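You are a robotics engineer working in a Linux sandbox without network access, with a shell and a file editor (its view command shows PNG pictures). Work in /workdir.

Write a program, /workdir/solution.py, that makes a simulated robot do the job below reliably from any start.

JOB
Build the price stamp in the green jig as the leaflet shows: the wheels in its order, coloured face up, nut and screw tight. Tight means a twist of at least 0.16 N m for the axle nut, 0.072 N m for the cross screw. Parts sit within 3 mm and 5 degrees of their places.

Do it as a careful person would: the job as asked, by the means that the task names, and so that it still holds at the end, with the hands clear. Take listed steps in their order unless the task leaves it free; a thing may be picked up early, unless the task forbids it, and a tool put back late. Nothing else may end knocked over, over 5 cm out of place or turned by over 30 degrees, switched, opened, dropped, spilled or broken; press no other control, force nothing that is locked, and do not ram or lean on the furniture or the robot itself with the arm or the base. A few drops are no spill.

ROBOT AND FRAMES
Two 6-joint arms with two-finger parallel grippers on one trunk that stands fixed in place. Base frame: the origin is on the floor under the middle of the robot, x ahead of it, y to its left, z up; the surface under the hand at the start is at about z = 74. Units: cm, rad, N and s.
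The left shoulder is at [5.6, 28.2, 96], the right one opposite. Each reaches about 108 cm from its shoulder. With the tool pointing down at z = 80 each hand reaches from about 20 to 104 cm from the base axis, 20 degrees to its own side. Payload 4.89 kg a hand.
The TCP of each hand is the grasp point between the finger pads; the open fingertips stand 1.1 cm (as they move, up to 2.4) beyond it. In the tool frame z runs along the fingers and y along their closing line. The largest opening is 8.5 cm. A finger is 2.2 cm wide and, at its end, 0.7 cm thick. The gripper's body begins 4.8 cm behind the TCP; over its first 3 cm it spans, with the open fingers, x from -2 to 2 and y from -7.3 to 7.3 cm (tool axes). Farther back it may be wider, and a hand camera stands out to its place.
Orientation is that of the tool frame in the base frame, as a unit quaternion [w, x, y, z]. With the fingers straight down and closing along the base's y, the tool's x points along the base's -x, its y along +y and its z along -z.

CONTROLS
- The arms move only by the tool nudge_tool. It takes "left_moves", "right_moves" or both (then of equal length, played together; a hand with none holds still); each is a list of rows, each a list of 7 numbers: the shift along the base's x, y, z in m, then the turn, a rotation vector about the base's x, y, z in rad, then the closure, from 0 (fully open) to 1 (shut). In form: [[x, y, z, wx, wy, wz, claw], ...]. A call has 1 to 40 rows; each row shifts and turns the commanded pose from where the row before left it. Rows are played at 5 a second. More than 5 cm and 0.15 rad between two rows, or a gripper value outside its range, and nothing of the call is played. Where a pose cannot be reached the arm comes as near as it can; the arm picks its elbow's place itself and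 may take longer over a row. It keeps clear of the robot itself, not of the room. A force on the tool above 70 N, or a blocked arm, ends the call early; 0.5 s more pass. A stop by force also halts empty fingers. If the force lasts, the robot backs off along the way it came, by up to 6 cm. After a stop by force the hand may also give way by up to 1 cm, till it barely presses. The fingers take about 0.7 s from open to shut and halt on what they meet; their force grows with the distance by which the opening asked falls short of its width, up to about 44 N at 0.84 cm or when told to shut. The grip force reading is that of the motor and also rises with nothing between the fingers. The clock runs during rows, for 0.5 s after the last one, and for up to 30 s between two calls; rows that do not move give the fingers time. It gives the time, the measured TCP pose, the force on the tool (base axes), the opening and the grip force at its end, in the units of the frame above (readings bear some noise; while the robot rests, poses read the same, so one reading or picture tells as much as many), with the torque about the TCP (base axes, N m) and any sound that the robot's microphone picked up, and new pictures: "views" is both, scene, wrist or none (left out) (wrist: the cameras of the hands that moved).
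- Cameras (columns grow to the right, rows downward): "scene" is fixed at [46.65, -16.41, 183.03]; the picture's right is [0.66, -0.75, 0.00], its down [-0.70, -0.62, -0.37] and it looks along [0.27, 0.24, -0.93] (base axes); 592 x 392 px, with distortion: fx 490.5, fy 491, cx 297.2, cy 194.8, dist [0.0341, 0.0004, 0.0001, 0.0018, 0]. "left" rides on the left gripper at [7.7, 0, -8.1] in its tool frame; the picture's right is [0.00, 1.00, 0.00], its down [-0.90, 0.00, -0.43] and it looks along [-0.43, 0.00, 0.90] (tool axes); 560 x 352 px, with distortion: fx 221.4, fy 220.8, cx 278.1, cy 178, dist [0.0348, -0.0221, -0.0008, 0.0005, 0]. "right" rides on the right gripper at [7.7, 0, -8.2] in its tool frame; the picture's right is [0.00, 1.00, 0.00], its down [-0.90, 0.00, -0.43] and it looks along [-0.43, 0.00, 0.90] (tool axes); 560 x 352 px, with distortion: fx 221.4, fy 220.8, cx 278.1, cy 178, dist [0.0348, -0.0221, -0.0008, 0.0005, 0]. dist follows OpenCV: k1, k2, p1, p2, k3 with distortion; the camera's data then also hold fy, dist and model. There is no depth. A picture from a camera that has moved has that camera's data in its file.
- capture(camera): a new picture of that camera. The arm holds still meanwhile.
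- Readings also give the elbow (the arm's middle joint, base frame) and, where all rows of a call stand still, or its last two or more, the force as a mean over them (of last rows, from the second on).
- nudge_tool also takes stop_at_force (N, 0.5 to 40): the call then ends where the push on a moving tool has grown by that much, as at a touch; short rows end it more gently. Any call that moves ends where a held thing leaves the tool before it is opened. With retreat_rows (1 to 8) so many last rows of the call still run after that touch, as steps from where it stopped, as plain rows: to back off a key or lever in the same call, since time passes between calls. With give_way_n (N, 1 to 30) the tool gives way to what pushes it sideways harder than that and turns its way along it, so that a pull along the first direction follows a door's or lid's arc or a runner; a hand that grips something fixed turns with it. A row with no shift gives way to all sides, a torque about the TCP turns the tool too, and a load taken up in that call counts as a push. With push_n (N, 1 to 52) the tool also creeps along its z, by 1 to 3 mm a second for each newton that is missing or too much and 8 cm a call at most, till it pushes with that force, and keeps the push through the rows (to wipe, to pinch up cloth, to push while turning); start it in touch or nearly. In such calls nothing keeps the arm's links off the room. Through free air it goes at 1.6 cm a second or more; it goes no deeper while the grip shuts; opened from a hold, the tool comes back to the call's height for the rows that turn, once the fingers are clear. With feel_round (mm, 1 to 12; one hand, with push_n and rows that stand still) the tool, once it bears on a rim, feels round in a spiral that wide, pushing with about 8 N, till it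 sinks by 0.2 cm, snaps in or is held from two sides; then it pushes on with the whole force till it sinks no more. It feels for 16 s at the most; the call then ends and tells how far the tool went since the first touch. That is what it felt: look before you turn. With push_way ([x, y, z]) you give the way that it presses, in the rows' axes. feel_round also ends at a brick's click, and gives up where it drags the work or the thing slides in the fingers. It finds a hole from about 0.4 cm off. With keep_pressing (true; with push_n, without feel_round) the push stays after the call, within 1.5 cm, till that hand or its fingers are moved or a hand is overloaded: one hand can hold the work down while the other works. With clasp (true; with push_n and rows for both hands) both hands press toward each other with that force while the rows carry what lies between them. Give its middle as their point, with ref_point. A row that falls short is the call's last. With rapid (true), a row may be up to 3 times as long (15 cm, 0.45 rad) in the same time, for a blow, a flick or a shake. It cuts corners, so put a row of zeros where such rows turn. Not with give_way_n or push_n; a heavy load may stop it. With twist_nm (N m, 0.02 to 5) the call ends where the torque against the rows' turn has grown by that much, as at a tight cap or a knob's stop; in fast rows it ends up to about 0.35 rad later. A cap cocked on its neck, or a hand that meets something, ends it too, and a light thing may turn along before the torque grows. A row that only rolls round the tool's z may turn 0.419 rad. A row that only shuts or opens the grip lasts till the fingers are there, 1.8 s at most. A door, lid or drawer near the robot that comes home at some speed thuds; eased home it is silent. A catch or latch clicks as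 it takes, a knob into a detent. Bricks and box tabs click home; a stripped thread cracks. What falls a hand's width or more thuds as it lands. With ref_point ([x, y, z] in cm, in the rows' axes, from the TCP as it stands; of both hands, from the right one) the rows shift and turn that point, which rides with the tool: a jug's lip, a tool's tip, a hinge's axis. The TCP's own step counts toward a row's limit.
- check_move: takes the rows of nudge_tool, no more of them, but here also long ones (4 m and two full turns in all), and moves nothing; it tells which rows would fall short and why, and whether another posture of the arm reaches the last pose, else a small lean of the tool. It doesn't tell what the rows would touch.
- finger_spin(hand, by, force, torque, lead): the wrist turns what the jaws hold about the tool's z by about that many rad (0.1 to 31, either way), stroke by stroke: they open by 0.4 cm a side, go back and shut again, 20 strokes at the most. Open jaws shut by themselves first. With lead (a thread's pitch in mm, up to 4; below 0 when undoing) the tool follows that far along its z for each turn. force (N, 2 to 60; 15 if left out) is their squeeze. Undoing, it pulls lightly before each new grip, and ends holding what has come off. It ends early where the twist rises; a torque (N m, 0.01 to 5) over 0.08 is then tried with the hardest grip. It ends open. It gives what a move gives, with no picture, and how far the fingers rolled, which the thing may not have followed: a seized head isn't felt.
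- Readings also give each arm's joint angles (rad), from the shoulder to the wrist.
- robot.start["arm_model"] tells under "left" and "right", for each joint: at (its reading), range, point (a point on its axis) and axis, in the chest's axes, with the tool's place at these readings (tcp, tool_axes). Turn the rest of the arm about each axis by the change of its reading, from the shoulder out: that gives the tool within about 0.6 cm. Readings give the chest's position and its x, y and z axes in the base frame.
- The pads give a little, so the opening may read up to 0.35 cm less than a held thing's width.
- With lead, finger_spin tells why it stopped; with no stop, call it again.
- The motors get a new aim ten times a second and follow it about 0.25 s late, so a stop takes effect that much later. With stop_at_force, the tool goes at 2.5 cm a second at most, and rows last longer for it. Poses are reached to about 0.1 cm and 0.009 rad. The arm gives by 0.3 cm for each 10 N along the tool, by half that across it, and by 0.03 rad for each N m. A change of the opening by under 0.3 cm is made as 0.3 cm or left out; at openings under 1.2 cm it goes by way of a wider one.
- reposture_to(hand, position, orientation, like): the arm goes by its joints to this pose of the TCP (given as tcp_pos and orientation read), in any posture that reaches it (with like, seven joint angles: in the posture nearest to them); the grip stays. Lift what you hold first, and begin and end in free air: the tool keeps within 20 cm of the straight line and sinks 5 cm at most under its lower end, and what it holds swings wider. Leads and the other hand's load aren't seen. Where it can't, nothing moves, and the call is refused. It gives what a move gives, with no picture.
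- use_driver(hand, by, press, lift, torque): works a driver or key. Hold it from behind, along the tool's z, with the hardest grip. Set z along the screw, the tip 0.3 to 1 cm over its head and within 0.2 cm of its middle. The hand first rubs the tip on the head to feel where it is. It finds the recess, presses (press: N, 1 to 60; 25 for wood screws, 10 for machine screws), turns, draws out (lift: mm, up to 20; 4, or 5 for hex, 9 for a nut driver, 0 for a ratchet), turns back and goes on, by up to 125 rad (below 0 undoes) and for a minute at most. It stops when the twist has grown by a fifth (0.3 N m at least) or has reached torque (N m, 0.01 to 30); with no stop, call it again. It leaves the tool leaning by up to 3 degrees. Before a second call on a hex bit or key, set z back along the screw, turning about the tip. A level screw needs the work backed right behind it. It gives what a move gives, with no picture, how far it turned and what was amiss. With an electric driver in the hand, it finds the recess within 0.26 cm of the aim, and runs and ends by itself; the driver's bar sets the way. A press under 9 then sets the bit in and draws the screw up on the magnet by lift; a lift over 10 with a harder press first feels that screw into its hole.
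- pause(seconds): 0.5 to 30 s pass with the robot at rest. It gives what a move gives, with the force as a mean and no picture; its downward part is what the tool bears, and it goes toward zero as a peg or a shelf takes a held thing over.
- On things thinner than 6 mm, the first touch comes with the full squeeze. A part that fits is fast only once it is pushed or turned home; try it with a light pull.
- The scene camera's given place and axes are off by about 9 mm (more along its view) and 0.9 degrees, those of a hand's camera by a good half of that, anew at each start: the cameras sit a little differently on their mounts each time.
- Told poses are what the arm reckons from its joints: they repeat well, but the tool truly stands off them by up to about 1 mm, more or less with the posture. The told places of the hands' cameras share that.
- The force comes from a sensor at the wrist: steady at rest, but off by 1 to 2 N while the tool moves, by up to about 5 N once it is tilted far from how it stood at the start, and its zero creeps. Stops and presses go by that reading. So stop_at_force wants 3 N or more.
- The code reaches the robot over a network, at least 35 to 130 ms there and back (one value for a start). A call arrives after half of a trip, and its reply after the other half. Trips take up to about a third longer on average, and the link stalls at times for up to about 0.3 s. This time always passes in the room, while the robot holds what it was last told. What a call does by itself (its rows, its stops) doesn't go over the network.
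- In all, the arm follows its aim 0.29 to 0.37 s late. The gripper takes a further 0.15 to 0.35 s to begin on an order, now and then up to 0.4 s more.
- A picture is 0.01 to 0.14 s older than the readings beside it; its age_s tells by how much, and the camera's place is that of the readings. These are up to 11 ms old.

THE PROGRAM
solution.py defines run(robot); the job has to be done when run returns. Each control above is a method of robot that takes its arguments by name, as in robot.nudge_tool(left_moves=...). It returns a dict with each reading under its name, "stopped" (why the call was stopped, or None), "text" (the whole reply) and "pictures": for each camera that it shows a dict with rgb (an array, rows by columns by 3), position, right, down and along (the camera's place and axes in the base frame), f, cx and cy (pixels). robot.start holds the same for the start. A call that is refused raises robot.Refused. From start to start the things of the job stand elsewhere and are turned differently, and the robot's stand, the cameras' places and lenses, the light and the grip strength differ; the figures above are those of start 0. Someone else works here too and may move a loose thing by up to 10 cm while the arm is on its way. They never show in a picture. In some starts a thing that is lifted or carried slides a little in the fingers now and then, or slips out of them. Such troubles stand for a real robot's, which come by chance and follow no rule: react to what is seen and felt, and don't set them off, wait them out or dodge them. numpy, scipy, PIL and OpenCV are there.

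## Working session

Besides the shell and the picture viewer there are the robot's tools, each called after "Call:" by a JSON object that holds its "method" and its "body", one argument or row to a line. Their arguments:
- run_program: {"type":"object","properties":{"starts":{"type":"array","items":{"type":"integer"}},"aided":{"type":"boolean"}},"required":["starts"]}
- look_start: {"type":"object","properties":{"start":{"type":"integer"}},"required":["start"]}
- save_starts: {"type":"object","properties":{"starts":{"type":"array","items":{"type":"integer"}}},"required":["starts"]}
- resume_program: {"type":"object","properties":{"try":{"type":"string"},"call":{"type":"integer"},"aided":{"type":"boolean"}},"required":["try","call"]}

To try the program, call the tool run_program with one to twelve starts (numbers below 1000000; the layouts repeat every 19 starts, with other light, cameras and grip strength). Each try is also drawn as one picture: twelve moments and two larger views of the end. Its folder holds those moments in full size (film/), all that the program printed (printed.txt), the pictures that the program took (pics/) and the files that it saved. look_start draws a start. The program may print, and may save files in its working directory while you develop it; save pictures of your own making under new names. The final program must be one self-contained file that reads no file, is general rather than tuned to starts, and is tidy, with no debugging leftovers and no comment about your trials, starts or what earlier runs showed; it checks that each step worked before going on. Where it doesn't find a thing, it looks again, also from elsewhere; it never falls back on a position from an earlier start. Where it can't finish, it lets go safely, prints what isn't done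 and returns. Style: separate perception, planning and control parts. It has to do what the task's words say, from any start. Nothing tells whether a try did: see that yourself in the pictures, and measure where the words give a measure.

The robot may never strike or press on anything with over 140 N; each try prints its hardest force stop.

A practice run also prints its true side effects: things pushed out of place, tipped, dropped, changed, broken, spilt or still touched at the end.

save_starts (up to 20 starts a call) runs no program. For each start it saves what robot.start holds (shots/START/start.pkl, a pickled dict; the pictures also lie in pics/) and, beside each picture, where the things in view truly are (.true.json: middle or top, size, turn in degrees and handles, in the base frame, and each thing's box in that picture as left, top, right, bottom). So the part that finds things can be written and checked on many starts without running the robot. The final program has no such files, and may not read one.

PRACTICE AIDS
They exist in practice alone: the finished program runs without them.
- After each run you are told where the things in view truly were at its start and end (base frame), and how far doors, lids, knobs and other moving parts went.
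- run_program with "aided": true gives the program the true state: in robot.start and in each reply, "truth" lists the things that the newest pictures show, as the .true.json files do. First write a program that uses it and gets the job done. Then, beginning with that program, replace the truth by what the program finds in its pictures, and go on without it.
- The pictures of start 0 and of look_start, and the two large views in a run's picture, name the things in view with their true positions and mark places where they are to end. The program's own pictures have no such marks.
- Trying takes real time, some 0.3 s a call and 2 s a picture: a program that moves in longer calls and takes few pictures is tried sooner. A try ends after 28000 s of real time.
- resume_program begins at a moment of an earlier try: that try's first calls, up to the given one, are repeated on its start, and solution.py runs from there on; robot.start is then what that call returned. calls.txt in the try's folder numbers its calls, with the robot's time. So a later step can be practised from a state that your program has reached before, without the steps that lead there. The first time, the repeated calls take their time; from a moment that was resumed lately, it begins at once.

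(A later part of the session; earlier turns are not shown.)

```bash
cd /workdir && cat dev/p0_geometry.py dev/p1_camera.py dev/p2_solids.py dev/p3_models.py dev/p6_kinematics.py
```

```text
import contextlib
import functools
import itertools
import math
from dataclasses import dataclass

import cv2
import numpy as np
from scipy import ndimage
from scipy.spatial import cKDTree
from scipy.spatial.distance import cdist
from scipy.spatial.transform import Rotation

# ======================================================================================
# Geometry (cm, rad; poses are 4x4 matrices)
# ======================================================================================

EX, EY, EZ = np.eye(3)
DOWN = np.diag([-1.0, 1.0, -1.0])
rad = math.radians


def rot(vector):
    return cv2.Rodrigues(np.asarray(vector, float))[0]


def rotvec(matrix):
    return Rotation.from_matrix(matrix).as_rotvec()


def pose(position=(0, 0, 0), rotation=np.eye(3)):
    out = np.eye(4)
    out[:3, :3], out[:3, 3] = rotation, position
    return out


def inverse(frame):
    return pose(-frame[:3, :3].T @ frame[:3, 3], frame[:3, :3].T)


def apply(frame, points):
    return np.asarray(points, float) @ frame[:3, :3].T + frame[:3, 3]


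def shifted(frame, shift):
    """The frame moved along the base's axes."""
    return pose(frame[:3, 3] + shift, frame[:3, :3])


def stepped(frame, step):
    """The frame moved and turned in its own axes by [x, y, z, wx, wy, wz]."""
    return frame @ pose(step[:3], rot(step[3:]))


def level_pose(position, yaw=0.0):
    return pose(position, rot(EZ * yaw))


def yaw_of(frame):
    return math.atan2(frame[1, 0], frame[0, 0])


def lean_of(frame):
    return math.acos(min(1.0, frame[2, 2]))


def wrap(angle):
    return (angle + math.pi) % (2 * math.pi) - math.pi


def norm(vector):
    return float(np.linalg.norm(vector))


def unit(vectors):
    return vectors / np.maximum(np.linalg.norm(vectors, axis=-1, keepdims=True), 1e-9)


def tool_axes(heading=0.0, tilt=0.0):
    """Fingers down, the camera behind them; tilt swings the fingertips toward the heading."""
    return rot(EZ * heading) @ rot(EY * -tilt) @ DOWN


# ======================================================================================
# Perception: cameras
# ======================================================================================

class Mount:
    """Where a hand's camera sits on its tool, as told and as calibrated, and its white balance."""

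    def __init__(self, tool, picture):
        axes = tool[:3, :3].T @ camera_axes(picture)
        self.told = pose(tool[:3, :3].T @ (picture["position"] - tool[:3, 3]), axes)
        self.true = self.told.copy()
        rgb = np.asarray(picture["rgb"], np.float32)[:len(picture["rgb"]) // 2] + 1
        self.balance = 1 / np.median(rgb / rgb.mean(2, keepdims=True), axis=(0, 1))


def camera_axes(picture):
    u, _, vt = np.linalg.svd(np.column_stack([picture[k] for k in ("right", "down", "along")]))
    return u @ vt


class View:
    """A picture with its lens and the pose of the tool that carried the camera."""

    def __init__(self, picture, mount, tcp, opening):
        self.rgb = np.asarray(picture["rgb"], np.float32) * mount.balance
        self.mount, self.opening = mount, opening
        self.tool = pose(tcp, camera_axes(picture) @ mount.told[:3, :3].T)
        self.focal = np.array([picture["f"], picture.get("fy", picture["f"])], float)
        self.centre = np.array([picture["cx"], picture["cy"]], float)
        self.dist = np.array(picture.get("dist", np.zeros(5)), float)
        self.size = np.array(self.rgb.shape[1::-1])
        self.brightness = float(np.median(self.rgb[:self.size[1] * 2 // 3:4, ::4]))
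        self.cache = {}

    @property
    def camera(self):
        return self.tool @ self.mount.true

    @property
    def eye(self):
        return self.camera[:3, 3]

    def project(self, points):
        """Pixels of base-frame points; far outside the picture for those out of sight."""
        local = apply(inverse(self.camera), points)
        depth = np.maximum(local[..., 2], 1e-3)
        x, y = local[..., 0] / depth, local[..., 1] / depth
        r2 = x * x + y * y
        k1, k2, p1, p2, k3 = self.dist
        gain = 1 + r2 * (k1 + r2 * (k2 + r2 * k3))
        bent = np.stack([x * gain + 2 * p1 * x * y + p2 * (r2 + 2 * x * x),
                         y * gain + p1 * (r2 + 2 * y * y) + 2 * p2 * x * y], -1)
        limit = 1.3 * np.sum((self.size / 2 / self.focal) ** 2)
        return np.where((r2 < limit)[..., None], bent * self.focal + self.centre, -1000.0)

    def rays(self, pixels):
        pixels = np.asarray(pixels, float)
        lens = np.array([[self.focal[0], 0, self.centre[0]], [0, self.focal[1], self.centre[1]], [0, 0, 1]])
        flat = cv2.undistortPointsIter(pixels.reshape(-1, 1, 2), lens, self.dist, None, None,
                                       (cv2.TERM_CRITERIA_COUNT, 20, 0)).reshape(pixels.shape)
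        return unit(np.concatenate([flat, np.ones_like(flat[..., :1])], -1) @ self.camera[:3, :3].T)

    def on_plane(self, pixels, height):
        rays = self.rays(pixels)
        return self.eye + rays * ((height - self.eye[2]) / np.minimum(rays[..., 2], -1e-3))[..., None]


def sample(image, pixels, method=cv2.INTER_LINEAR):
    """The image's values at an array of pixels."""
    flat = pixels.reshape(-1, 2).astype(np.float32)
    rows = np.concatenate([flat, np.zeros((-len(flat) % 512, 2), np.float32)]).reshape(-1, 512, 2)
    values = cv2.remap(image, rows, None, method, borderMode=cv2.BORDER_REPLICATE)
    return values.reshape(-1, *image.shape[2:])[:len(flat)].reshape(pixels.shape[:-1] + image.shape[2:])


# ======================================================================================
# Perception: solid models and their outlines
# ======================================================================================

def circle(radius, x=0.0, y=0.0, sides=24):
    angles = np.arange(sides) * 2 * math.pi / sides
    return np.column_stack([x + radius * np.cos(angles), y + radius * np.sin(angles)])


def rectangle(x0, x1, y0, y1):
    return np.array([[x0, y0], [x1, y0], [x1, y1], [x0, y1]], float)


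def tongue(radius, length):
    """A half disc round the origin, drawn out along x to a square end."""
    angles = np.linspace(math.pi / 2, 3 * math.pi / 2, 13)
    arc = radius * np.column_stack([np.cos(angles), np.sin(angles)])
    return np.vstack([arc, [[length, -radius], [length, radius]]])


def at_height(outline, z):
    return np.column_stack([outline, np.full(len(outline), z)])


class Lines:
    """Straight pieces, each between two faces, cut into evenly spread sample points."""

    def __init__(self, starts, ends, normals_a, normals_b, crease, spacing):
        counts = np.maximum(1, np.round(np.linalg.norm(ends - starts, axis=1) / spacing)).astype(int)
        index = np.repeat(np.arange(len(starts)), counts)
        share = np.concatenate([(np.arange(n) + 0.5) / n for n in counts])[:, None]
        self.points = starts[index] * (1 - share) + ends[index] * share
        self.tangents = unit(ends - starts)[index]
        self.normals_a, self.normals_b, self.crease = normals_a[index], normals_b[index], crease[index]

    def drawn(self, eye):
        """Which samples lie on a silhouette or on a sharp edge that faces the eye."""
        sight = eye - self.points
        a, b = (np.sum(sight * normals, 1) > 0 for normals in (self.normals_a, self.normals_b))
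        return (a != b) | (a & b & self.crease)


class Solid:
    """A convex body between two counter-clockwise rings of corners, the upper one last."""

    def __init__(self, lower, upper, rims=(True, True), spacing=0.2):
        self.corners = np.vstack([lower, upper])
        count = len(lower)
        next_lower, next_upper = np.roll(lower, -1, 0), np.roll(upper, -1, 0)
        sides = unit(np.cross(next_lower - lower, upper - lower))
        up = unit(np.cross(lower - lower.mean(0), next_lower - lower.mean(0)).sum(0))
        self.normals = np.vstack([sides, -up, up])
        self.offsets = np.sum(self.normals * np.vstack([lower, lower[0], upper[0]]), 1)
        before = np.roll(sides, 1, 0)
        pieces = [(lower, upper, before, sides, np.sum(before * sides, 1) < 0.7)]
        for shown, ring, after, cap in zip(rims, (lower, upper), (next_lower, next_upper), (-up, up)):
            if shown:
                pieces.append((ring, after, sides, np.tile(cap, (count, 1)), np.ones(count, bool)))
        self.lines = Lines(*(np.concatenate(column) for column in zip(*pieces)), spacing)

    def depth(self, points):
        """How far points lie inside (negative outside)."""
        return (self.offsets - points @ self.normals.T).min(-1)

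    def hides(self, eye, points, margin=-0.02):
        """Whether the sight line to each point passes through the body grown by the margin."""
        room = self.offsets + margin - self.normals @ eye
        rate = (points - eye) @ self.normals.T
        with np.errstate(divide="ignore", invalid="ignore"):
            cut = room / rate
        enter = np.where(rate < 0, cut, 0).max(1)
        leave = np.where(rate > 0, cut, 1).min(1)
        return enter < np.minimum(leave, 1)


def prism(outline, z0, z1, **options):
    return Solid(at_height(outline, z0), at_height(outline, z1), **options)


def turned(profile, frame=np.eye(4), sides=24, spacing=0.2):
    """A lathed body round the frame's z, from its (height, radius) pairs."""
    rings = [apply(frame, at_height(circle(radius, sides=sides), z)) for z, radius in profile]
    last = len(rings) - 2
    return [Solid(rings[i], rings[i + 1], (i == 0, i == last), spacing) for i in range(last + 1)]


def marking(outline, z, spacing=0.2):
    """A closed line on a face that looks up: a hole's rim, or a print's border."""
    ring = at_height(outline, z)
    ups = np.tile(EZ, (len(ring), 1))
    return Lines(ring, np.roll(ring, -1, 0), ups, ups, np.ones(len(ring), bool), spacing)


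class Shape:
    """A thing's model: convex bodies, and lines on them."""

    def __init__(self, solids, markings=()):
        self.solids = list(solids)
        self.lines = [solid.lines for solid in self.solids] + list(markings)
        self.points = np.vstack([lines.points for lines in self.lines])
        self.tangents = np.vstack([lines.tangents for lines in self.lines])
        self.corners = np.vstack([solid.corners for solid in self.solids])

    def depth(self, points):
        return np.max([solid.depth(points) for solid in self.solids], 0)

    def hides(self, eye, points, margin=-0.02):
        return np.any([solid.hides(eye, points, margin) for solid in self.solids], 0)

    def outline(self, eye):
        """The indices of the sample points that an eye in the shape's frame sees as edges."""
        index = np.flatnonzero(np.concatenate([lines.drawn(eye) for lines in self.lines]))
        return index[~self.hides(eye, self.points[index])]
# ======================================================================================
# Perception: the things' models. Origins lie at the bottom, on the axis of the axle where
# a part has one, and x runs from the axle toward the handle.
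# ======================================================================================

TABLE = 74.0
TRAY_FLOOR, PEG_TOP = 0.5, 1.3
JIG_TOP = 0.95
PLATE = 0.38
AXLE = 8.5
BLOCK_X, BLOCK = 4.3, 6.15
WHEEL, SPACER, COVER, NUT = 0.9, 0.4, 0.38, 1.4
COVER_SEAT = 6.6
SCREW, SHANK = 1.75, 1.4
SCREW_AT_REST = pose((0, 0, 0.33), rot(EY * rad(80))) @ pose((0, 0, -SCREW / 2))
ALONG_X = np.array([[0.0, 1, 0], [0, 0, 1], [1, 0, 0]]).T
SHEET = pose((0, 0, 0.45), rot(EX * rad(60)))
WHEEL_ICONS = [(11.0, 26.3), (19.1, 26.3), (-13.2, 17.45), (-5.1, 17.45), (2.95, 17.45)]
KNOB = [(1.6, 0.9), (2.4, 0.68), (3.4, 0.56), (4.6, 0.93), (5.8, 1.36), (6.8, 1.35), (7.6, 1.11), (7.9, 0.6)]

JIG_SHAPE = Shape(
    [prism(rectangle(-4, 14, -4.2, 4.2), 0, JIG_TOP), prism(rectangle(9.35, 10.27, -1.18, 1.18), JIG_TOP, 2.95)],
    [marking(rectangle(-2.45, 7.06, -2.45, 2.45), 1.18), marking(tongue(1.595, 6.2), 1.18)]
    + [marking(circle(0.39, x, y, 12), 0.93) for x in (-3.17, 13.24) for y in (-3.32, 3.32)])
AXLE_SHAPE = Shape(
    [prism(tongue(1.5, 6.1), 0, PLATE), *turned([(PLATE, 0.4), (AXLE - 0.2, 0.4), (AXLE, 0.3)])]
    + [prism(circle(0.25, x, 0, 12), PLATE, 1.2) for x in (3.5, 5.1)])
BLOCK_SHAPE = Shape(
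    [prism(rectangle(-1.6, 1.6, -1.3, 1.3), 0, BLOCK), *turned(KNOB, pose((0, 0, 3.08), ALONG_X))],
    [marking(circle(0.24, sides=12), BLOCK)])
WHEEL_SHAPE = Shape([prism(circle(2.06, sides=10) @ rot(EZ * math.pi / 2)[:2, :2], 0, WHEEL)],
                    [marking(circle(1.73), WHEEL), marking(circle(0.46), WHEEL)])
SPACER_SHAPE = Shape([prism(circle(1.3, sides=36), 0, SPACER)], [marking(circle(0.45), SPACER)])
COVER_SHAPE = Shape([prism(tongue(1.5, 6.1), 0, COVER)],
                    [marking(circle(0.44), COVER), marking(circle(0.29, BLOCK_X, 0, 16), COVER)])
NUT_SHAPE = Shape([prism(circle(1.4, sides=36), 0, NUT)], [marking(circle(0.47), NUT)])
SCREW_SHAPE, LYING_SCREW_SHAPE = (
    Shape(turned([(0, 0.185), (SHANK, 0.185)], frame, spacing=0.08)
          + turned([(SHANK, 0.43), (SCREW, 0.43)], frame, spacing=0.08)) for frame in (np.eye(4), SCREW_AT_REST))
LEAFLET_SHAPE = Shape([Solid(*(apply(SHEET, at_height(rectangle(-21, 21, 0, 30), z)) for z in (-0.05, 0)), spacing=0.6)])
EASEL_SHAPE = Shape([Solid(at_height(rectangle(-21, 21, 0, 19.5), 0), at_height(rectangle(-21, 21, 14.9, 15.2), 26.5),
                           spacing=2)])


def fingertip(opening):
    """How far the fingertips stand beyond the TCP; the fingers swing on links."""
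    return math.sqrt(5.75 ** 2 - (opening / 2 - 0.57) ** 2) - 3.33


@functools.lru_cache(maxsize=256)
def hand_shape(opening):
    """The pads, links and palm in the tool frame."""
    half, tip = opening / 2, fingertip(opening)
    solids = [prism(rectangle(-3.1, 3.1, -3.8, 3.8), -14, -6.4)]
    for side in (-1, 1):
        def ring(width, inner, outer, z):
            return at_height(rectangle(-width, width, *sorted((side * inner, side * outer))), z)
        solids += [Solid(ring(1.1, half, half + 0.75, tip - 3.75), ring(1.1, half, half + 0.7, tip)),
                   Solid(ring(0.75, half + 0.5, half + 1.6, tip - 4.4), ring(0.75, half + 0.5, half + 1.2, tip - 0.5)),
                   Solid(ring(1.95, 0.7, 7.0, -8.0), ring(1.95, half + 0.1, half + 3.0, tip - 4.4))]
    return Shape(solids)


# ======================================================================================
# Planning: kinematics
# ======================================================================================

ROLL_LIMIT = rad(170)


def split_axes(axes):
    """A tool's heading, and the rotation vector that then swings it away from straight down."""
    normal = np.cross(-EZ, axes[:, 2])
    swing = unit(normal) * math.atan2(norm(normal), -axes[2, 2])
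    return yaw_of(rot(-swing) @ axes @ DOWN), swing


class Linkage:
    """An arm's lengths, taken from the robot's model, and its elbow-up inverse kinematics."""

    def __init__(self, model, chest):
        points = apply(chest, model["point"])
        axes = np.array(model["axis"]) @ chest[:3, :3].T
        across = axes[1]
        self.base = points[0]
        self.upper, self.fore = (norm(np.cross(points[b] - points[a], across)) for a, b in ((1, 3), (3, 4)))
        self.offset = (points[5] - self.base) @ across
        self.wrist = abs((points[6] - points[5]) @ axes[5])
        self.hand = abs((apply(chest, model["tcp"]) - points[5]) @ axes[6])

    def bearing(self, tool):
        """The direction in which the arm points when the tool is there."""
        x, y, _ = tool[:3, 3] - self.hand * tool[:3, 2] - self.base
        return math.atan2(y, x) - math.asin(np.clip(self.offset / math.hypot(x, y), -1, 1))

    def roll(self, tool):
        return wrap(split_axes(tool[:3, :3])[0] - self.bearing(tool))

    def wrist_joints(self, tool):
        """The arm's plane, the wrist's centre and middle axis, and the knuckle at the forearm's end."""
        ahead, across = rot(EZ * self.bearing(tool))[:, :2].T
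        centre = tool[:3, 3] - self.hand * tool[:3, 2]
        pivot = unit(np.cross(tool[:3, 2], across))
        return ahead, across, centre, pivot, centre - self.wrist * pivot - self.offset * across

    def spare(self, tool):
        """The reach that is left over; none where the wrist can't take the pose."""
        _, across, _, pivot, knuckle = self.wrist_joints(tool)
        span = norm(knuckle - self.base)
        if span < 18 or abs(tool[:3, 2] @ across) > 0.93 or -tool[:3, 0] @ pivot < math.cos(ROLL_LIMIT):
            return 0.0
        return self.upper + self.fore - span

    def posture(self, tool):
        """The links as spheres (centres, radii); None out of reach."""
        if self.spare(tool) < 0.6:
            return None
        ahead, across, centre, pivot, knuckle = self.wrist_joints(tool)
        span = norm(knuckle - self.base)
        lift = math.atan2(knuckle[2] - self.base[2], (knuckle - self.base) @ ahead) + math.acos(
            (span ** 2 + self.upper ** 2 - self.fore ** 2) / (2 * span * self.upper))
        elbow = self.base + self.upper * (ahead * math.cos(lift) + EZ * math.sin(lift))
        side = unit(self.offset * across)
        links = [(elbow, elbow + 18 * side, 6.5), (elbow, knuckle, 5.0), (knuckle - 2 * side, knuckle + 13 * side, 4.5),
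                 (centre - (self.wrist + 2) * pivot, centre, 4.5),
                 (centre - 2 * tool[:3, 2], tool[:3, 3] - 12 * tool[:3, 2], 4.5)]
        centres = np.vstack([np.linspace(start, end, 6) for start, end, _ in links])
        return centres, np.repeat([radius for _, _, radius in links], 6)

    def between(self, start, goal, stride=4.0, turn=0.12):
        """Poses on the straight way to the goal, with the wrist rolling within its range."""
        ends = [split_axes(frame[:3, :3]) for frame in (start, goal)]
        first, last = (self.bearing(frame) + self.roll(frame) for frame in (start, goal))
        angle = abs(last - first) + norm(ends[1][1] - ends[0][1])
        count = max(1, math.ceil(norm(goal[:3, 3] - start[:3, 3]) / stride), math.ceil(angle / turn))
        return [pose(start[:3, 3] + share * (goal[:3, 3] - start[:3, 3]),
                     rot(ends[0][1] + share * (ends[1][1] - ends[0][1])) @ tool_axes(first + share * (last - first)))
                for share in np.arange(1, count + 1) / count]
```

```bash
cd /workdir && cat dev/p4_fitting.py dev/p5z_parts.py
```

```text
# ======================================================================================
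# Perception: fitting models to the edges in pictures
# ======================================================================================

@dataclass(eq=False)
class Body:
    """A shape at a pose: in the base frame, or in the tool frame while it is held."""
    shape: Shape
    frame: np.ndarray
    support: float = 0.0

    @property
    def points(self):
        return apply(self.frame, self.shape.points)

    @property
    def middle(self):
        return apply(self.frame, (self.shape.corners.min(0) + self.shape.corners.max(0)) / 2)

    def hides(self, eye, points, margin):
        back = inverse(self.frame)
        return self.shape.hides(apply(back, eye), apply(back, points), margin)


def in_sight(view, points, blockers=()):
    """Which points lie in the picture, with neither the fingers nor a blocker before them."""
    pixels = view.project(points)
    seen = np.all((pixels > 4) & (pixels < view.size - 5), 1)
    for body in (Body(hand_shape(round(view.opening, 1)), view.tool), *blockers):
        seen[seen] = ~body.hides(view.eye, points[seen], 0.06)
    return seen


def seen_outline(view, shape, frame, blockers=()):
    """The outline's points and tangents that the view shows, in the shape's frame."""
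    index = shape.outline(apply(inverse(frame), view.eye))
    index = index[in_sight(view, apply(frame, shape.points[index]), blockers)]
    return shape.points[index], shape.tangents[index]


def pixel_tangents(view, points, tangents):
    pixels = view.project(points)
    return pixels, unit(view.project(points + 0.02 * tangents) - pixels)


def edge_field(rgb, blur, floor=3.0):
    """Per pixel, a vector at twice the edge's angle, near unit length on clear edges."""
    gx, gy = (cv2.Sobel(rgb, cv2.CV_32F, *order, scale=0.125) for order in ((1, 0), (0, 1)))
    xx, yy, xy = (cv2.GaussianBlur(np.sum(product, 2), (0, 0), blur) for product in (gx * gx, gy * gy, gx * gy))
    return np.dstack([yy - xx, -2 * xy]) / (xx + yy + floor ** 2)[..., None]


def doubled(directions):
    x, y = directions[..., 0], directions[..., 1]
    return np.stack([x * x - y * y, 2 * x * y], -1)


def shift_scores(view, shape, frame, shifts, blockers=(), blur=0.8):
    """How well the outline lies on edges for each shift of the frame, from -1 to 1."""
    points, tangents = seen_outline(view, shape, frame, blockers)
    if len(points) < 8:
        return np.zeros(len(shifts))
    stride = 1 + len(points) // 150
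    points, tangents = apply(frame, points[::stride]), tangents[::stride] @ frame[:3, :3].T
    directions = doubled(pixel_tangents(view, points, tangents)[1])
    if blur not in view.cache:
        view.cache[blur] = edge_field(view.rgb, blur)
    found = sample(view.cache[blur], view.project(points + shifts[:, None]))
    return np.sum(found * directions, 2).mean(1)


def shift_grid(reach, step, heights=(0.0,)):
    ticks = np.arange(-round(reach / step), round(reach / step) + 1) * step
    return np.array([(x, y, z) for x in ticks for y in ticks for z in heights])


def best_guesses(views, shape, frames, shifts, count=1, blockers=(), blur=0.8):
    """The best shift of each frame; the best few of these."""
    ranked = []
    for frame in frames:
        scores = sum(shift_scores(view, shape, frame, shifts, blockers, blur) for view in views)
        ranked.append((scores.max(), shifted(frame, shifts[scores.argmax()])))
    return [frame for _, frame in sorted(ranked, key=lambda entry: -entry[0])[:count]]


def nearest_edges(view, points, tangents, reach):
    """For each outline point: the edge pixel next to it, the outline's normal, and a weight."""
    pixels, along = pixel_tangents(view, points, tangents)
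    across = along[:, ::-1] * (-1, 1)
    offsets = np.arange(-reach - 1, reach + 1.01, 0.25)
    comb = pixels[:, None] + offsets[:, None] * across[:, None]
    profile = sum(sample(view.rgb, comb + k * along[:, None], cv2.INTER_CUBIC) for k in (-1, 0, 1)) / 3
    slope = np.linalg.norm(profile[:, 4:] - profile[:, :-4], axis=2)
    before, middle, after, offsets = slope[:, :-2], slope[:, 1:-1], slope[:, 2:], offsets[3:-3]
    merit = ((middle >= before) & (middle > after)) * np.minimum(middle, 25) * np.exp(-1.4 * (offsets / reach) ** 2)
    best = merit.argmax(1)
    a, b, c, merit = (values[np.arange(len(points)), best] for values in (before, middle, after, merit))
    offset = offsets[best] + 0.25 * np.clip(0.5 * (a - c) / np.minimum(a - 2 * b + c, -1e-6), -1, 1)
    return pixels + across * offset[:, None], across, np.where(merit > 0, np.clip((b - 3) / 10, 0, 1), 0)


def offset_between(frame, other):
    """The step that takes the frame to the other."""
    relative = inverse(frame) @ other
    return np.concatenate([relative[:3, 3], rotvec(relative[:3, :3])])


def robust_step(jacobian, misses, weights, scale, spread, strayed):
    """A least-squares step that plays down outliers and is tied to a prior."""
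    prior = (0.5 / np.maximum(spread, 1e-5)) ** 2
    step = np.zeros(len(prior))
    for _ in range(4):
        trust = weights / (1 + ((misses - jacobian @ step) / scale) ** 2)
        step = np.linalg.solve(jacobian.T @ (jacobian * trust[:, None]) + np.diag(prior),
                               jacobian.T @ (trust * misses) - prior * strayed)
    return step


def pose_jacobian(view, frame, points, across):
    """How the points' pixels move across the outline with each of the frame's six steps."""
    pixels = view.project(apply(frame, points))
    moved = view.project(np.array([apply(stepped(frame, step), points) for step in np.eye(6) * 1e-4]))
    return np.sum((moved - pixels) * across, 2).T / 1e-4


def fit(views, shape, frame, spread, held=False, blockers=(), prior=None, reaches=(3, 2, 2, 1.5, 1.5, 1.5)):
    """Pulls the shape onto the edges near it; spread bounds each of its frame's six steps."""
    prior = frame if prior is None else prior
    for reach in reaches:
        rows = []
        for view in views:
            place = view.tool @ frame if held else frame
            points, tangents = seen_outline(view, shape, place, blockers)
            if len(points) >= 8:
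                edges, across, weights = nearest_edges(view, apply(place, points), tangents @ place[:3, :3].T, reach)
                misses = np.sum((edges - view.project(apply(place, points))) * across, 1)
                rows.append((pose_jacobian(view, place, points, across), misses, weights))
        if not rows:
            return Body(shape, frame)
        jacobian, misses, weights = (np.concatenate(column) for column in zip(*rows))
        step = robust_step(jacobian, misses, weights, reach / 4, np.array(spread), offset_between(prior, frame))
        frame = stepped(frame, step)
    return Body(shape, frame, float(np.mean(np.minimum(2 * weights, 1) * (np.abs(misses) < 0.7))))


def mount_step(views, frame, marks, spread, prior):
    """One step for the camera's mount and the jig's pose, from (points, pixels, normals, weights) per view."""
    mount, rows = views[0].mount, []
    start = mount.true
    for view, (points, pixels, across, weights) in zip(views, marks):
        world = apply(frame, points)
        here, by_mount = view.project(world), []
        for step in np.eye(6) * 1e-4:
            mount.true = stepped(start, step)
            by_mount.append(np.sum((view.project(world) - here) * across, 1) / 1e-4)
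        mount.true = start
        rows.append((np.column_stack([pose_jacobian(view, frame, points, across), *by_mount]),
                     np.sum((pixels - here) * across, 1), weights))
    jacobian, misses, weights = (np.concatenate(column) for column in zip(*rows))
    strayed = np.concatenate([offset_between(prior, frame), offset_between(mount.told, start)])
    scale = max(0.35, float(np.median(np.abs(misses))))
    step = robust_step(jacobian, misses, weights, scale, np.array([*spread, 1, 1, 1, 0.02, 0.02, 0.02]), strayed)
    mount.true = stepped(start, step[6:])
    return stepped(frame, step[:6])


def calibrate(views, frame):
    """Finds the camera's true mount, and the jig with it, from varied views of the jig."""
    turns = [stepped(frame, [0, 0, 0, 0, 0, angle]) for angle in (-0.04, 0, 0.04)]
    shifts, spread, prior = shift_grid(2.4, 0.24, (-1.2, -0.6, 0, 0.6, 1.2)), (3, 3, 0.004, 0, 0, 0.2), frame
    guesses = [best_guesses([view], JIG_SHAPE, turns, shifts, blur=1.3)[0] for view in views]
    alone = [fit([view], JIG_SHAPE, guess, (1, 1, 1, 0.02, 0.02, 0.05)) for view, guess in zip(views, guesses)]
    marks = []
    for view, body in zip(views, alone):
        points, tangents = seen_outline(view, JIG_SHAPE, body.frame)
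        pixels, along = pixel_tangents(view, apply(body.frame, points), tangents @ body.frame[:3, :3].T)
        marks.append((points, pixels, along[:, ::-1] * (-1, 1), np.full(len(points), body.support ** 2)))
    for _ in range(6):
        frame = mount_step(views, frame, marks, spread, prior)
    for reach in (2.5, 2, 1.5, 1.5, 1.5):
        outlines = [seen_outline(view, JIG_SHAPE, frame) for view in views]
        marks = [(points, *nearest_edges(view, apply(frame, points), tangents @ frame[:3, :3].T, reach))
                 for view, (points, tangents) in zip(views, outlines)]
        frame = mount_step(views, frame, marks, spread, prior)
    return fit(views, JIG_SHAPE, frame, (0.1, 0.1, 0, 0, 0, 0.01), reaches=(1.5,))


# ======================================================================================
# Perception: the loose parts
# ======================================================================================

class Kind:
    """A kind of part: its model, how it may lie, and how it shows in pictures."""
    floors = (0.0, TRAY_FLOOR)
    at_rest, anchor = np.eye(4), np.zeros(3)
    spread = (0.5, 0.5, 0.5, 0, 0, 0.2)
    reach, distance, least_support = 0.8, 22.0, 0.55

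    def __init__(self, name, shape):
        self.name, self.shape = name, shape

    def sightings(self, view, blockers):
        """Scored rough poses of the anchor of what might be such a part."""
        raise NotImplementedError

    def seed(self, frame):
        return level_pose((*apply(frame, self.anchor)[:2], TABLE + self.floors[0]), yaw_of(frame))

    def rests(self, seed):
        """The poses worth trying for a rough one."""
        return [stepped(seed, [0, 0, 0, 0, 0, turn]) for turn in (-0.1, 0, 0.1)]

    def likeness(self, views, frame, blockers):
        """How well the colours suit the part, from 0 to 1."""
        return 1.0

    def refit(self, views, frame, blockers, spread=None):
        body = fit(views, self.shape, frame, spread or self.spread, blockers=blockers)
        body.support *= self.likeness(views, body.frame, blockers)
        return body

    def examine(self, views, seed, blockers):
        """The part's best fit near a rough pose; its support tells whether it is there."""
        shifts = shift_grid(self.reach, self.reach / 4, np.array(self.floors) - self.floors[0])
        guesses = best_guesses(views, self.shape, self.rests(seed), shifts, 2, blockers)
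        return max((self.refit(views, guess, blockers) for guess in guesses), key=lambda body: body.support)

    def grounded(self, views, frame, blockers):
        """The fit with the part on the nearest of its floors, unless it clearly lies on something else."""
        gap = min((TABLE + floor - frame[2, 3] for floor in self.floors), key=abs)
        if abs(gap) > 0.3:
            return self.refit(views, frame, blockers)
        return self.refit(views, shifted(frame, EZ * gap), blockers, (0.5, 0.5, 0, 0, 0, 0.2))


def colours_at(views, points, blockers):
    """The colours that the views show at the points, and how bright these are for their pictures."""
    found = [sample(view.rgb, view.project(points))[in_sight(view, points, blockers)] for view in views]
    return np.vstack(found), np.concatenate([rgb.max(1) / view.brightness for rgb, view in zip(found, views)])


def all_but_jig(blockers):
    """Coloured parts can be made out even where they lie on the jig."""
    return [body for body in blockers if body.shape is not JIG_SHAPE]


def mean_or_zero(values):
    return float(np.mean(values)) if len(values) else 0.0


class Plate(Kind):
    """A bare metal part, known by its outline alone."""
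    least_support = 0.68

    def __init__(self, name, shape, floors):
        super().__init__(name, shape)
        self.floors = floors

    def sightings(self, view, blockers):
        plan = Plan(view, TABLE + self.floors[0] + PLATE, 0.28, blockers)
        return [(score, shifted(frame, -EZ * PLATE))
                for score, frame in plan.outlines(self.shape, PLATE, 0.2, np.radians(np.arange(0, 360, 7.5)))]


class Disc(Kind):
    """A round part with a face of one colour."""

    def __init__(self, name, shape, tint, radius):
        super().__init__(name, shape)
        self.tint, self.radius, self.height = tint, radius, shape.corners[:, 2].max()

    def match(self, rgb, brightness):
        return tinted(rgb, self.tint) * (np.clip(5 * (brightness - 0.7), 0, 1) if self.tint == "red" else 1)

    def sightings(self, view, blockers):
        plan = Plan(view, TABLE + self.floors[0] + self.height, 0.2, all_but_jig(blockers))
        match = self.match(plan.rgb, plan.rgb.max(2) / view.brightness)
        seen = plan.patches(match, lambda x, y: np.hypot(x, y) - self.radius, self.radius, 0.3)
        return [(score, shifted(frame, -EZ * self.height)) for score, frame in seen]

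    def rests(self, seed):
        return [stepped(seed, [0, 0, 0, 0, 0, turn]) for turn in (0, 0.2, 0.4)]

    def face_and_ground(self, views, frame, blockers):
        """The colours on a ring on the face, and on one round the part."""
        return [colours_at(views, apply(frame, at_height(circle(radius), z)), blockers)
                for radius, z in ((self.radius / 2 + 0.25, self.height), (self.radius + 0.8, self.height / 2))]

    def likeness(self, views, frame, blockers):
        face, ground = (mean_or_zero(self.match(*colours)) for colours in self.face_and_ground(views, frame, blockers))
        return float(np.clip(1.4 * (face - ground), 0, 1))


class Spacer(Disc):
    """A white ring, brighter than all round it."""
    floors = (PEG_TOP, TRAY_FLOOR, 0.0)

    def match(self, rgb, brightness):
        return np.clip(4 * (brightness - 1.05), 0, 1) * (to_hsv(rgb)[1] < 0.2)

    def likeness(self, views, frame, blockers):
        shares = []
        for view in views:
            face, ground = self.face_and_ground([view], frame, blockers)
            if len(face[1]) and len(ground[1]):
                darker = np.mean(ground[1] < 0.92 * np.median(face[1]))
                shares.append(min(1.0, 1.3 * np.mean(self.match(*face))) * min(1.0, 1.1 * darker) ** 2)
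        return mean_or_zero(shares)


class HandleBlock(Kind):
    """The block rests on its edge and its knob, or flat where something props the knob."""
    at_rest = pose((0, 0, 0.49), rot(EY * rad(17.7)))
    spread = (0.5, 0.5, 0.5, 0.05, 0.15, 0.15)
    floors = (0.0,)
    reach, anchor = 1.2, np.array([5.6, 0, 3.08])

    @staticmethod
    def match(rgb, brightness):
        return tinted(rgb, "maroon") * np.clip(5 * (1.25 - brightness), 0, 1)

    def sightings(self, view, blockers):
        plan = Plan(view, TABLE + 2.0, 0.3, all_but_jig(blockers))
        match = self.match(plan.rgb, plan.rgb.max(2) / view.brightness)
        return plan.patches(match, lambda x, y: 1.3 * (np.hypot(x / 2.2, y / 1.3) - 1), 3.0, 0.35,
                            np.radians(np.arange(0, 180, 15)))

    def rests(self, seed):
        frames = []
        for turn, lean in itertools.product(range(0, 360, 12), (6, 17)):
            axes = seed[:3, :3] @ rot(EZ * rad(turn)) @ rot(EY * rad(lean))
            frames.append(pose((*(seed[:3, 3] - axes @ self.anchor)[:2], TABLE + 1.6 * math.sin(rad(lean))), axes))
        return frames

    def likeness(self, views, frame, blockers):
        knob = apply(frame, shift_grid(0.6, 0.3) + self.anchor + (0.6, 0, 0))
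        return min(1.0, 1.5 * mean_or_zero(self.match(*colours_at(views, knob, blockers))))

    def grounded(self, views, frame, blockers):
        return self.refit(views, frame, blockers)


class Screw(Kind):
    """The screw lies on its head's rim and its tip, a small grey speck on a plain ground."""
    spread = (0.3, 0.3, 0.2, 0, 0, 0.2)
    reach, distance, least_support = 0.6, 17.5, 0.45

    def sightings(self, view, blockers):
        plan = Plan(view, TABLE + 0.55, 0.12, blockers)
        smooth = cv2.GaussianBlur(plan.rgb, (0, 0), 1.0)
        shade = np.log(smooth.mean(2) + 10)
        rods = [np.uint8((abs(y) < 0.07) & (abs(x) < 1.6))
                for x, y in (plan.cells(1.6, yaw) for yaw in np.radians(np.arange(0, 180, 15)))]
        # Whatever a rod longer than the screw fits into is ground, rim or tool.
        floor = np.max([cv2.morphologyEx(shade, cv2.MORPH_OPEN, rod) for rod in rods], 0)
        ceiling = np.min([cv2.morphologyEx(shade, cv2.MORPH_CLOSE, rod) for rod in rods], 0)
        coloured = ndimage.binary_dilation(to_hsv(smooth)[1] > 0.22, iterations=2)
        match = np.where(coloured, 0, np.minimum(ceiling - floor, 0.3))
        near_colour = cv2.GaussianBlur(np.float32(coloured), (0, 0), 4)
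        seen = plan.patches(match * (1 - near_colour) ** 4, lambda x, y: np.hypot(x, y) - 0.8, 0.8, 0.03)
        return [(score, shifted(frame, -EZ * 0.55)) for score, frame in seen]

    def rests(self, seed):
        return [level_pose((*seed[:2, 3], TABLE), turn) for turn in np.radians(np.arange(0, 360, 15))]

    def likeness(self, views, frame, blockers):
        """Bare steel, with nothing but plain ground or wood close round it."""
        around = apply(frame, at_height(circle(1.0) * (1.45, 1.0), 0.33))
        along = apply(frame @ SCREW_AT_REST, np.outer(np.linspace(0.2, SCREW - 0.1, 9), EZ))
        shares = []
        for view in views:
            (rgb, ring), (steel, body) = (colours_at([view], points, blockers) for points in (around, along))
            ring = ring[to_hsv(rgb)[1] < 0.22] if len(ring) else ring
            if len(ring) > 8 and len(body):
                ground = np.median(ring)
                plain = np.mean(abs(np.log(ring / ground)) < 0.22)
                stands_out = min(1.0, np.mean(abs(body - ground)) / ground / 0.1)
                shares.append(plain ** 3 * stands_out * np.mean((to_hsv(steel)[1] < 0.2) & (body > 0.35 * ground)))
        return min(1.0, 1.15 * mean_or_zero(shares))


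AXLE_PLATE = Plate("axle plate", AXLE_SHAPE, (0.0, TRAY_FLOOR))
HANDLE_BLOCK = HandleBlock("handle block", BLOCK_SHAPE)
WHEELS = {tint: Disc(f"{tint} wheel", WHEEL_SHAPE, tint, 1.73) for tint in WHEEL_TINTS}
SPACER_RING = Spacer("spacer", SPACER_SHAPE, None, 1.3)
COVER_PLATE = Plate("cover plate", COVER_SHAPE, (PEG_TOP, TRAY_FLOOR, 0.0))
AXLE_NUT = Disc("axle nut", NUT_SHAPE, "brass", 1.4)
CROSS_SCREW = Screw("cross screw", LYING_SCREW_SHAPE)


def confirmed(sightings):
    """The sightings, each with the scores of the best others at its place added."""
    scores = np.array([score for score, _ in sightings])
    places = np.array([frame[:2, 3] for _, frame in sightings])
    return [(score + np.sort(scores[np.linalg.norm(places - frame[:2, 3], axis=1) < 0.9])[-4:].sum(), frame)
            for score, frame in sightings]


def candidates(kind, views, blockers, within, count=12):
    """Fits at the places within the work area where the views suggest such a part, the likeliest first."""
    seen = [(score, frame) for view in views for score, frame in kind.sightings(view, blockers) if within(frame[:3, 3])]
    bodies = []
    for seed in strongest(confirmed(seen), count):
        showing = [view for view in views if in_sight(view, seed[None, :3, 3], blockers)[0]]
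        nearest = sorted(showing, key=lambda view: norm(view.eye - seed[:3, 3]))[:3]
        if nearest:
            bodies.append(kind.examine(nearest, seed, blockers))
    return sorted(bodies, key=lambda body: -body.support)


def refit_held(view, load):
    """The held part's pose in the tool frame; it may have slid or swung between the pads."""
    steady = fit([view], load.shape, load.frame, (0.2, 0.2, 0.01, 0.01, 0.01, 0.03), held=True)
    pads = pose((0, 0, fingertip(view.opening) - 0.4))
    swung = [view.tool @ stepped(pads, [0, 0, 0, 0, angle, 0]) @ inverse(pads) @ load.frame
             for angle in np.radians(np.arange(-24, 25, 6))]
    slides = np.array([(x, 0, z) for x in np.arange(-0.9, 1, 0.15) for z in np.arange(-0.3, 1.3, 0.15)])
    guesses = best_guesses([view], load.shape, swung, slides @ view.tool[:3, :3].T, 2)
    free = max((fit([view], load.shape, inverse(view.tool) @ guess, (0.2, 0.2, 0.2, 0.08, 0.08, 0.05), held=True)
                for guess in guesses), key=lambda body: body.support)
    return free if free.support > steady.support + 0.1 else steady


def clutter_points(near_views, far_views, middle, blockers, reach=7.5, pitch=0.3):
    """Points over the table that look coloured or black in all near views and in most far ones."""
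    points = shift_grid(reach, pitch, np.arange(0.6, 4.1, 1.3 * pitch)) + (*middle[:2], TABLE)
    hits, misses = np.zeros((2, len(points)))
    for view, weight in [*((view, 9) for view in near_views), *((view, 1) for view in far_views)]:
        if "solid" not in view.cache:
            _, saturation, value = to_hsv(cv2.GaussianBlur(view.rgb, (0, 0), 0.7))
            solid = (saturation * value / (value + 6) > 0.23) | (value < 0.33 * view.brightness)
            view.cache["solid"] = np.float32(solid)
        shown = in_sight(view, view.eye + 3 * (points - view.eye), blockers)
        solid = sample(view.cache["solid"], view.project(points)) > 0.3
        hits, misses = hits + (shown & solid), misses + weight * (shown & ~solid)
        points, hits, misses = (values[misses < 3] for values in (points, hits, misses))
        if not len(points):
            break
    return points[(hits >= 2) & (hits > 3 * misses)]
```

Call:
{"method": "run_program", "body": {
  "starts": [0],
  "aided": true
}}

```text
start 0: the program ran to its end; ended at 86 s after 50 calls; force stops 0; side effects: none; picture: runs/016_start0/film.png
truly, at the start (base frame, cm): axle plate middle [66.3, 1.4, 78.2], turned 71.0 degrees; handle block middle [78.2, -40.8, 76.5], turned 143.0 degrees; cover plate middle [72.3, -16.0, 75.5], turned -90.0 degrees; type wheel middle [54.4, 20.3, 74.4], turned -22.0 degrees; spacer middle [86.4, 39.2, 75.5], turned -90.0 degrees; type wheel middle [86.4, 13.9, 74.4], turned -33.0 degrees; spacer middle [86.4, 33.4, 75.5], turned -90.0 degrees; type wheel middle [64.8, 10.4, 74.4], turned -62.0 degrees; spacer middle [86.4, 27.6, 75.5], turned -90.0 degrees; type wheel middle [75.6, 25.6, 74.9], turned 166.0 degrees; spacer middle [86.4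, 21.8, 75.5], turned -90.0 degrees; type wheel middle [77.1, 38.5, 74.9], turned -127.0 degrees; axle nut middle [98.8, -22.4, 74.7], turned 62.0 degrees; cross screw middle [78.6, -8.4, 74.3], turned -65.0 degrees; stubby screwdriver middle [72.3, -27.5, 76.1], turned -90.0 degrees; frame tray middle [78.8, -22.5, 75.1], turned -90.0 degrees
truly, at the end (base frame, cm): axle plate middle [66.3, 1.4, 78.2], turned 71.0 degrees; handle block middle [78.2, -40.8, 76.5], turned 143.0 degrees; cover plate middle [72.3, -16.0, 75.5], turned -90.0 degrees; type wheel middle [54.4, 20.3, 74.4], turned -22.0 degrees; spacer middle [86.4, 39.2, 75.5], turned -90.0 degrees; type wheel middle [86.4, 13.9, 74.4], turned -33.0 degrees; spacer middle [86.4, 33.4, 75.5], turned -90.0 degrees; type wheel middle [64.8, 10.4, 74.4], turned -62.0 degrees; spacer middle [86.4, 27.6, 75.5], turned -90.0 degrees; type wheel middle [75.6, 25.6, 74.9], turned 166.0 degrees; spacer middle [86.4, 21.8, 75.5], turned -90.0 degrees; type wheel middle [77.1, 38.5, 74.9], turned -127.0 degrees; axle nut middle [98.8, -22.4, 74.7], turned 62.0 degrees; cross screw middle [78.6, -8.4, 74.3], turned -65.0 degrees; stubby screwdriver middle [72.3, -27.5, 76.1], turned -90.0 degrees
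Stopped: the order of the wheels could not be read from the leaflet. Not done: the whole stamp.
```

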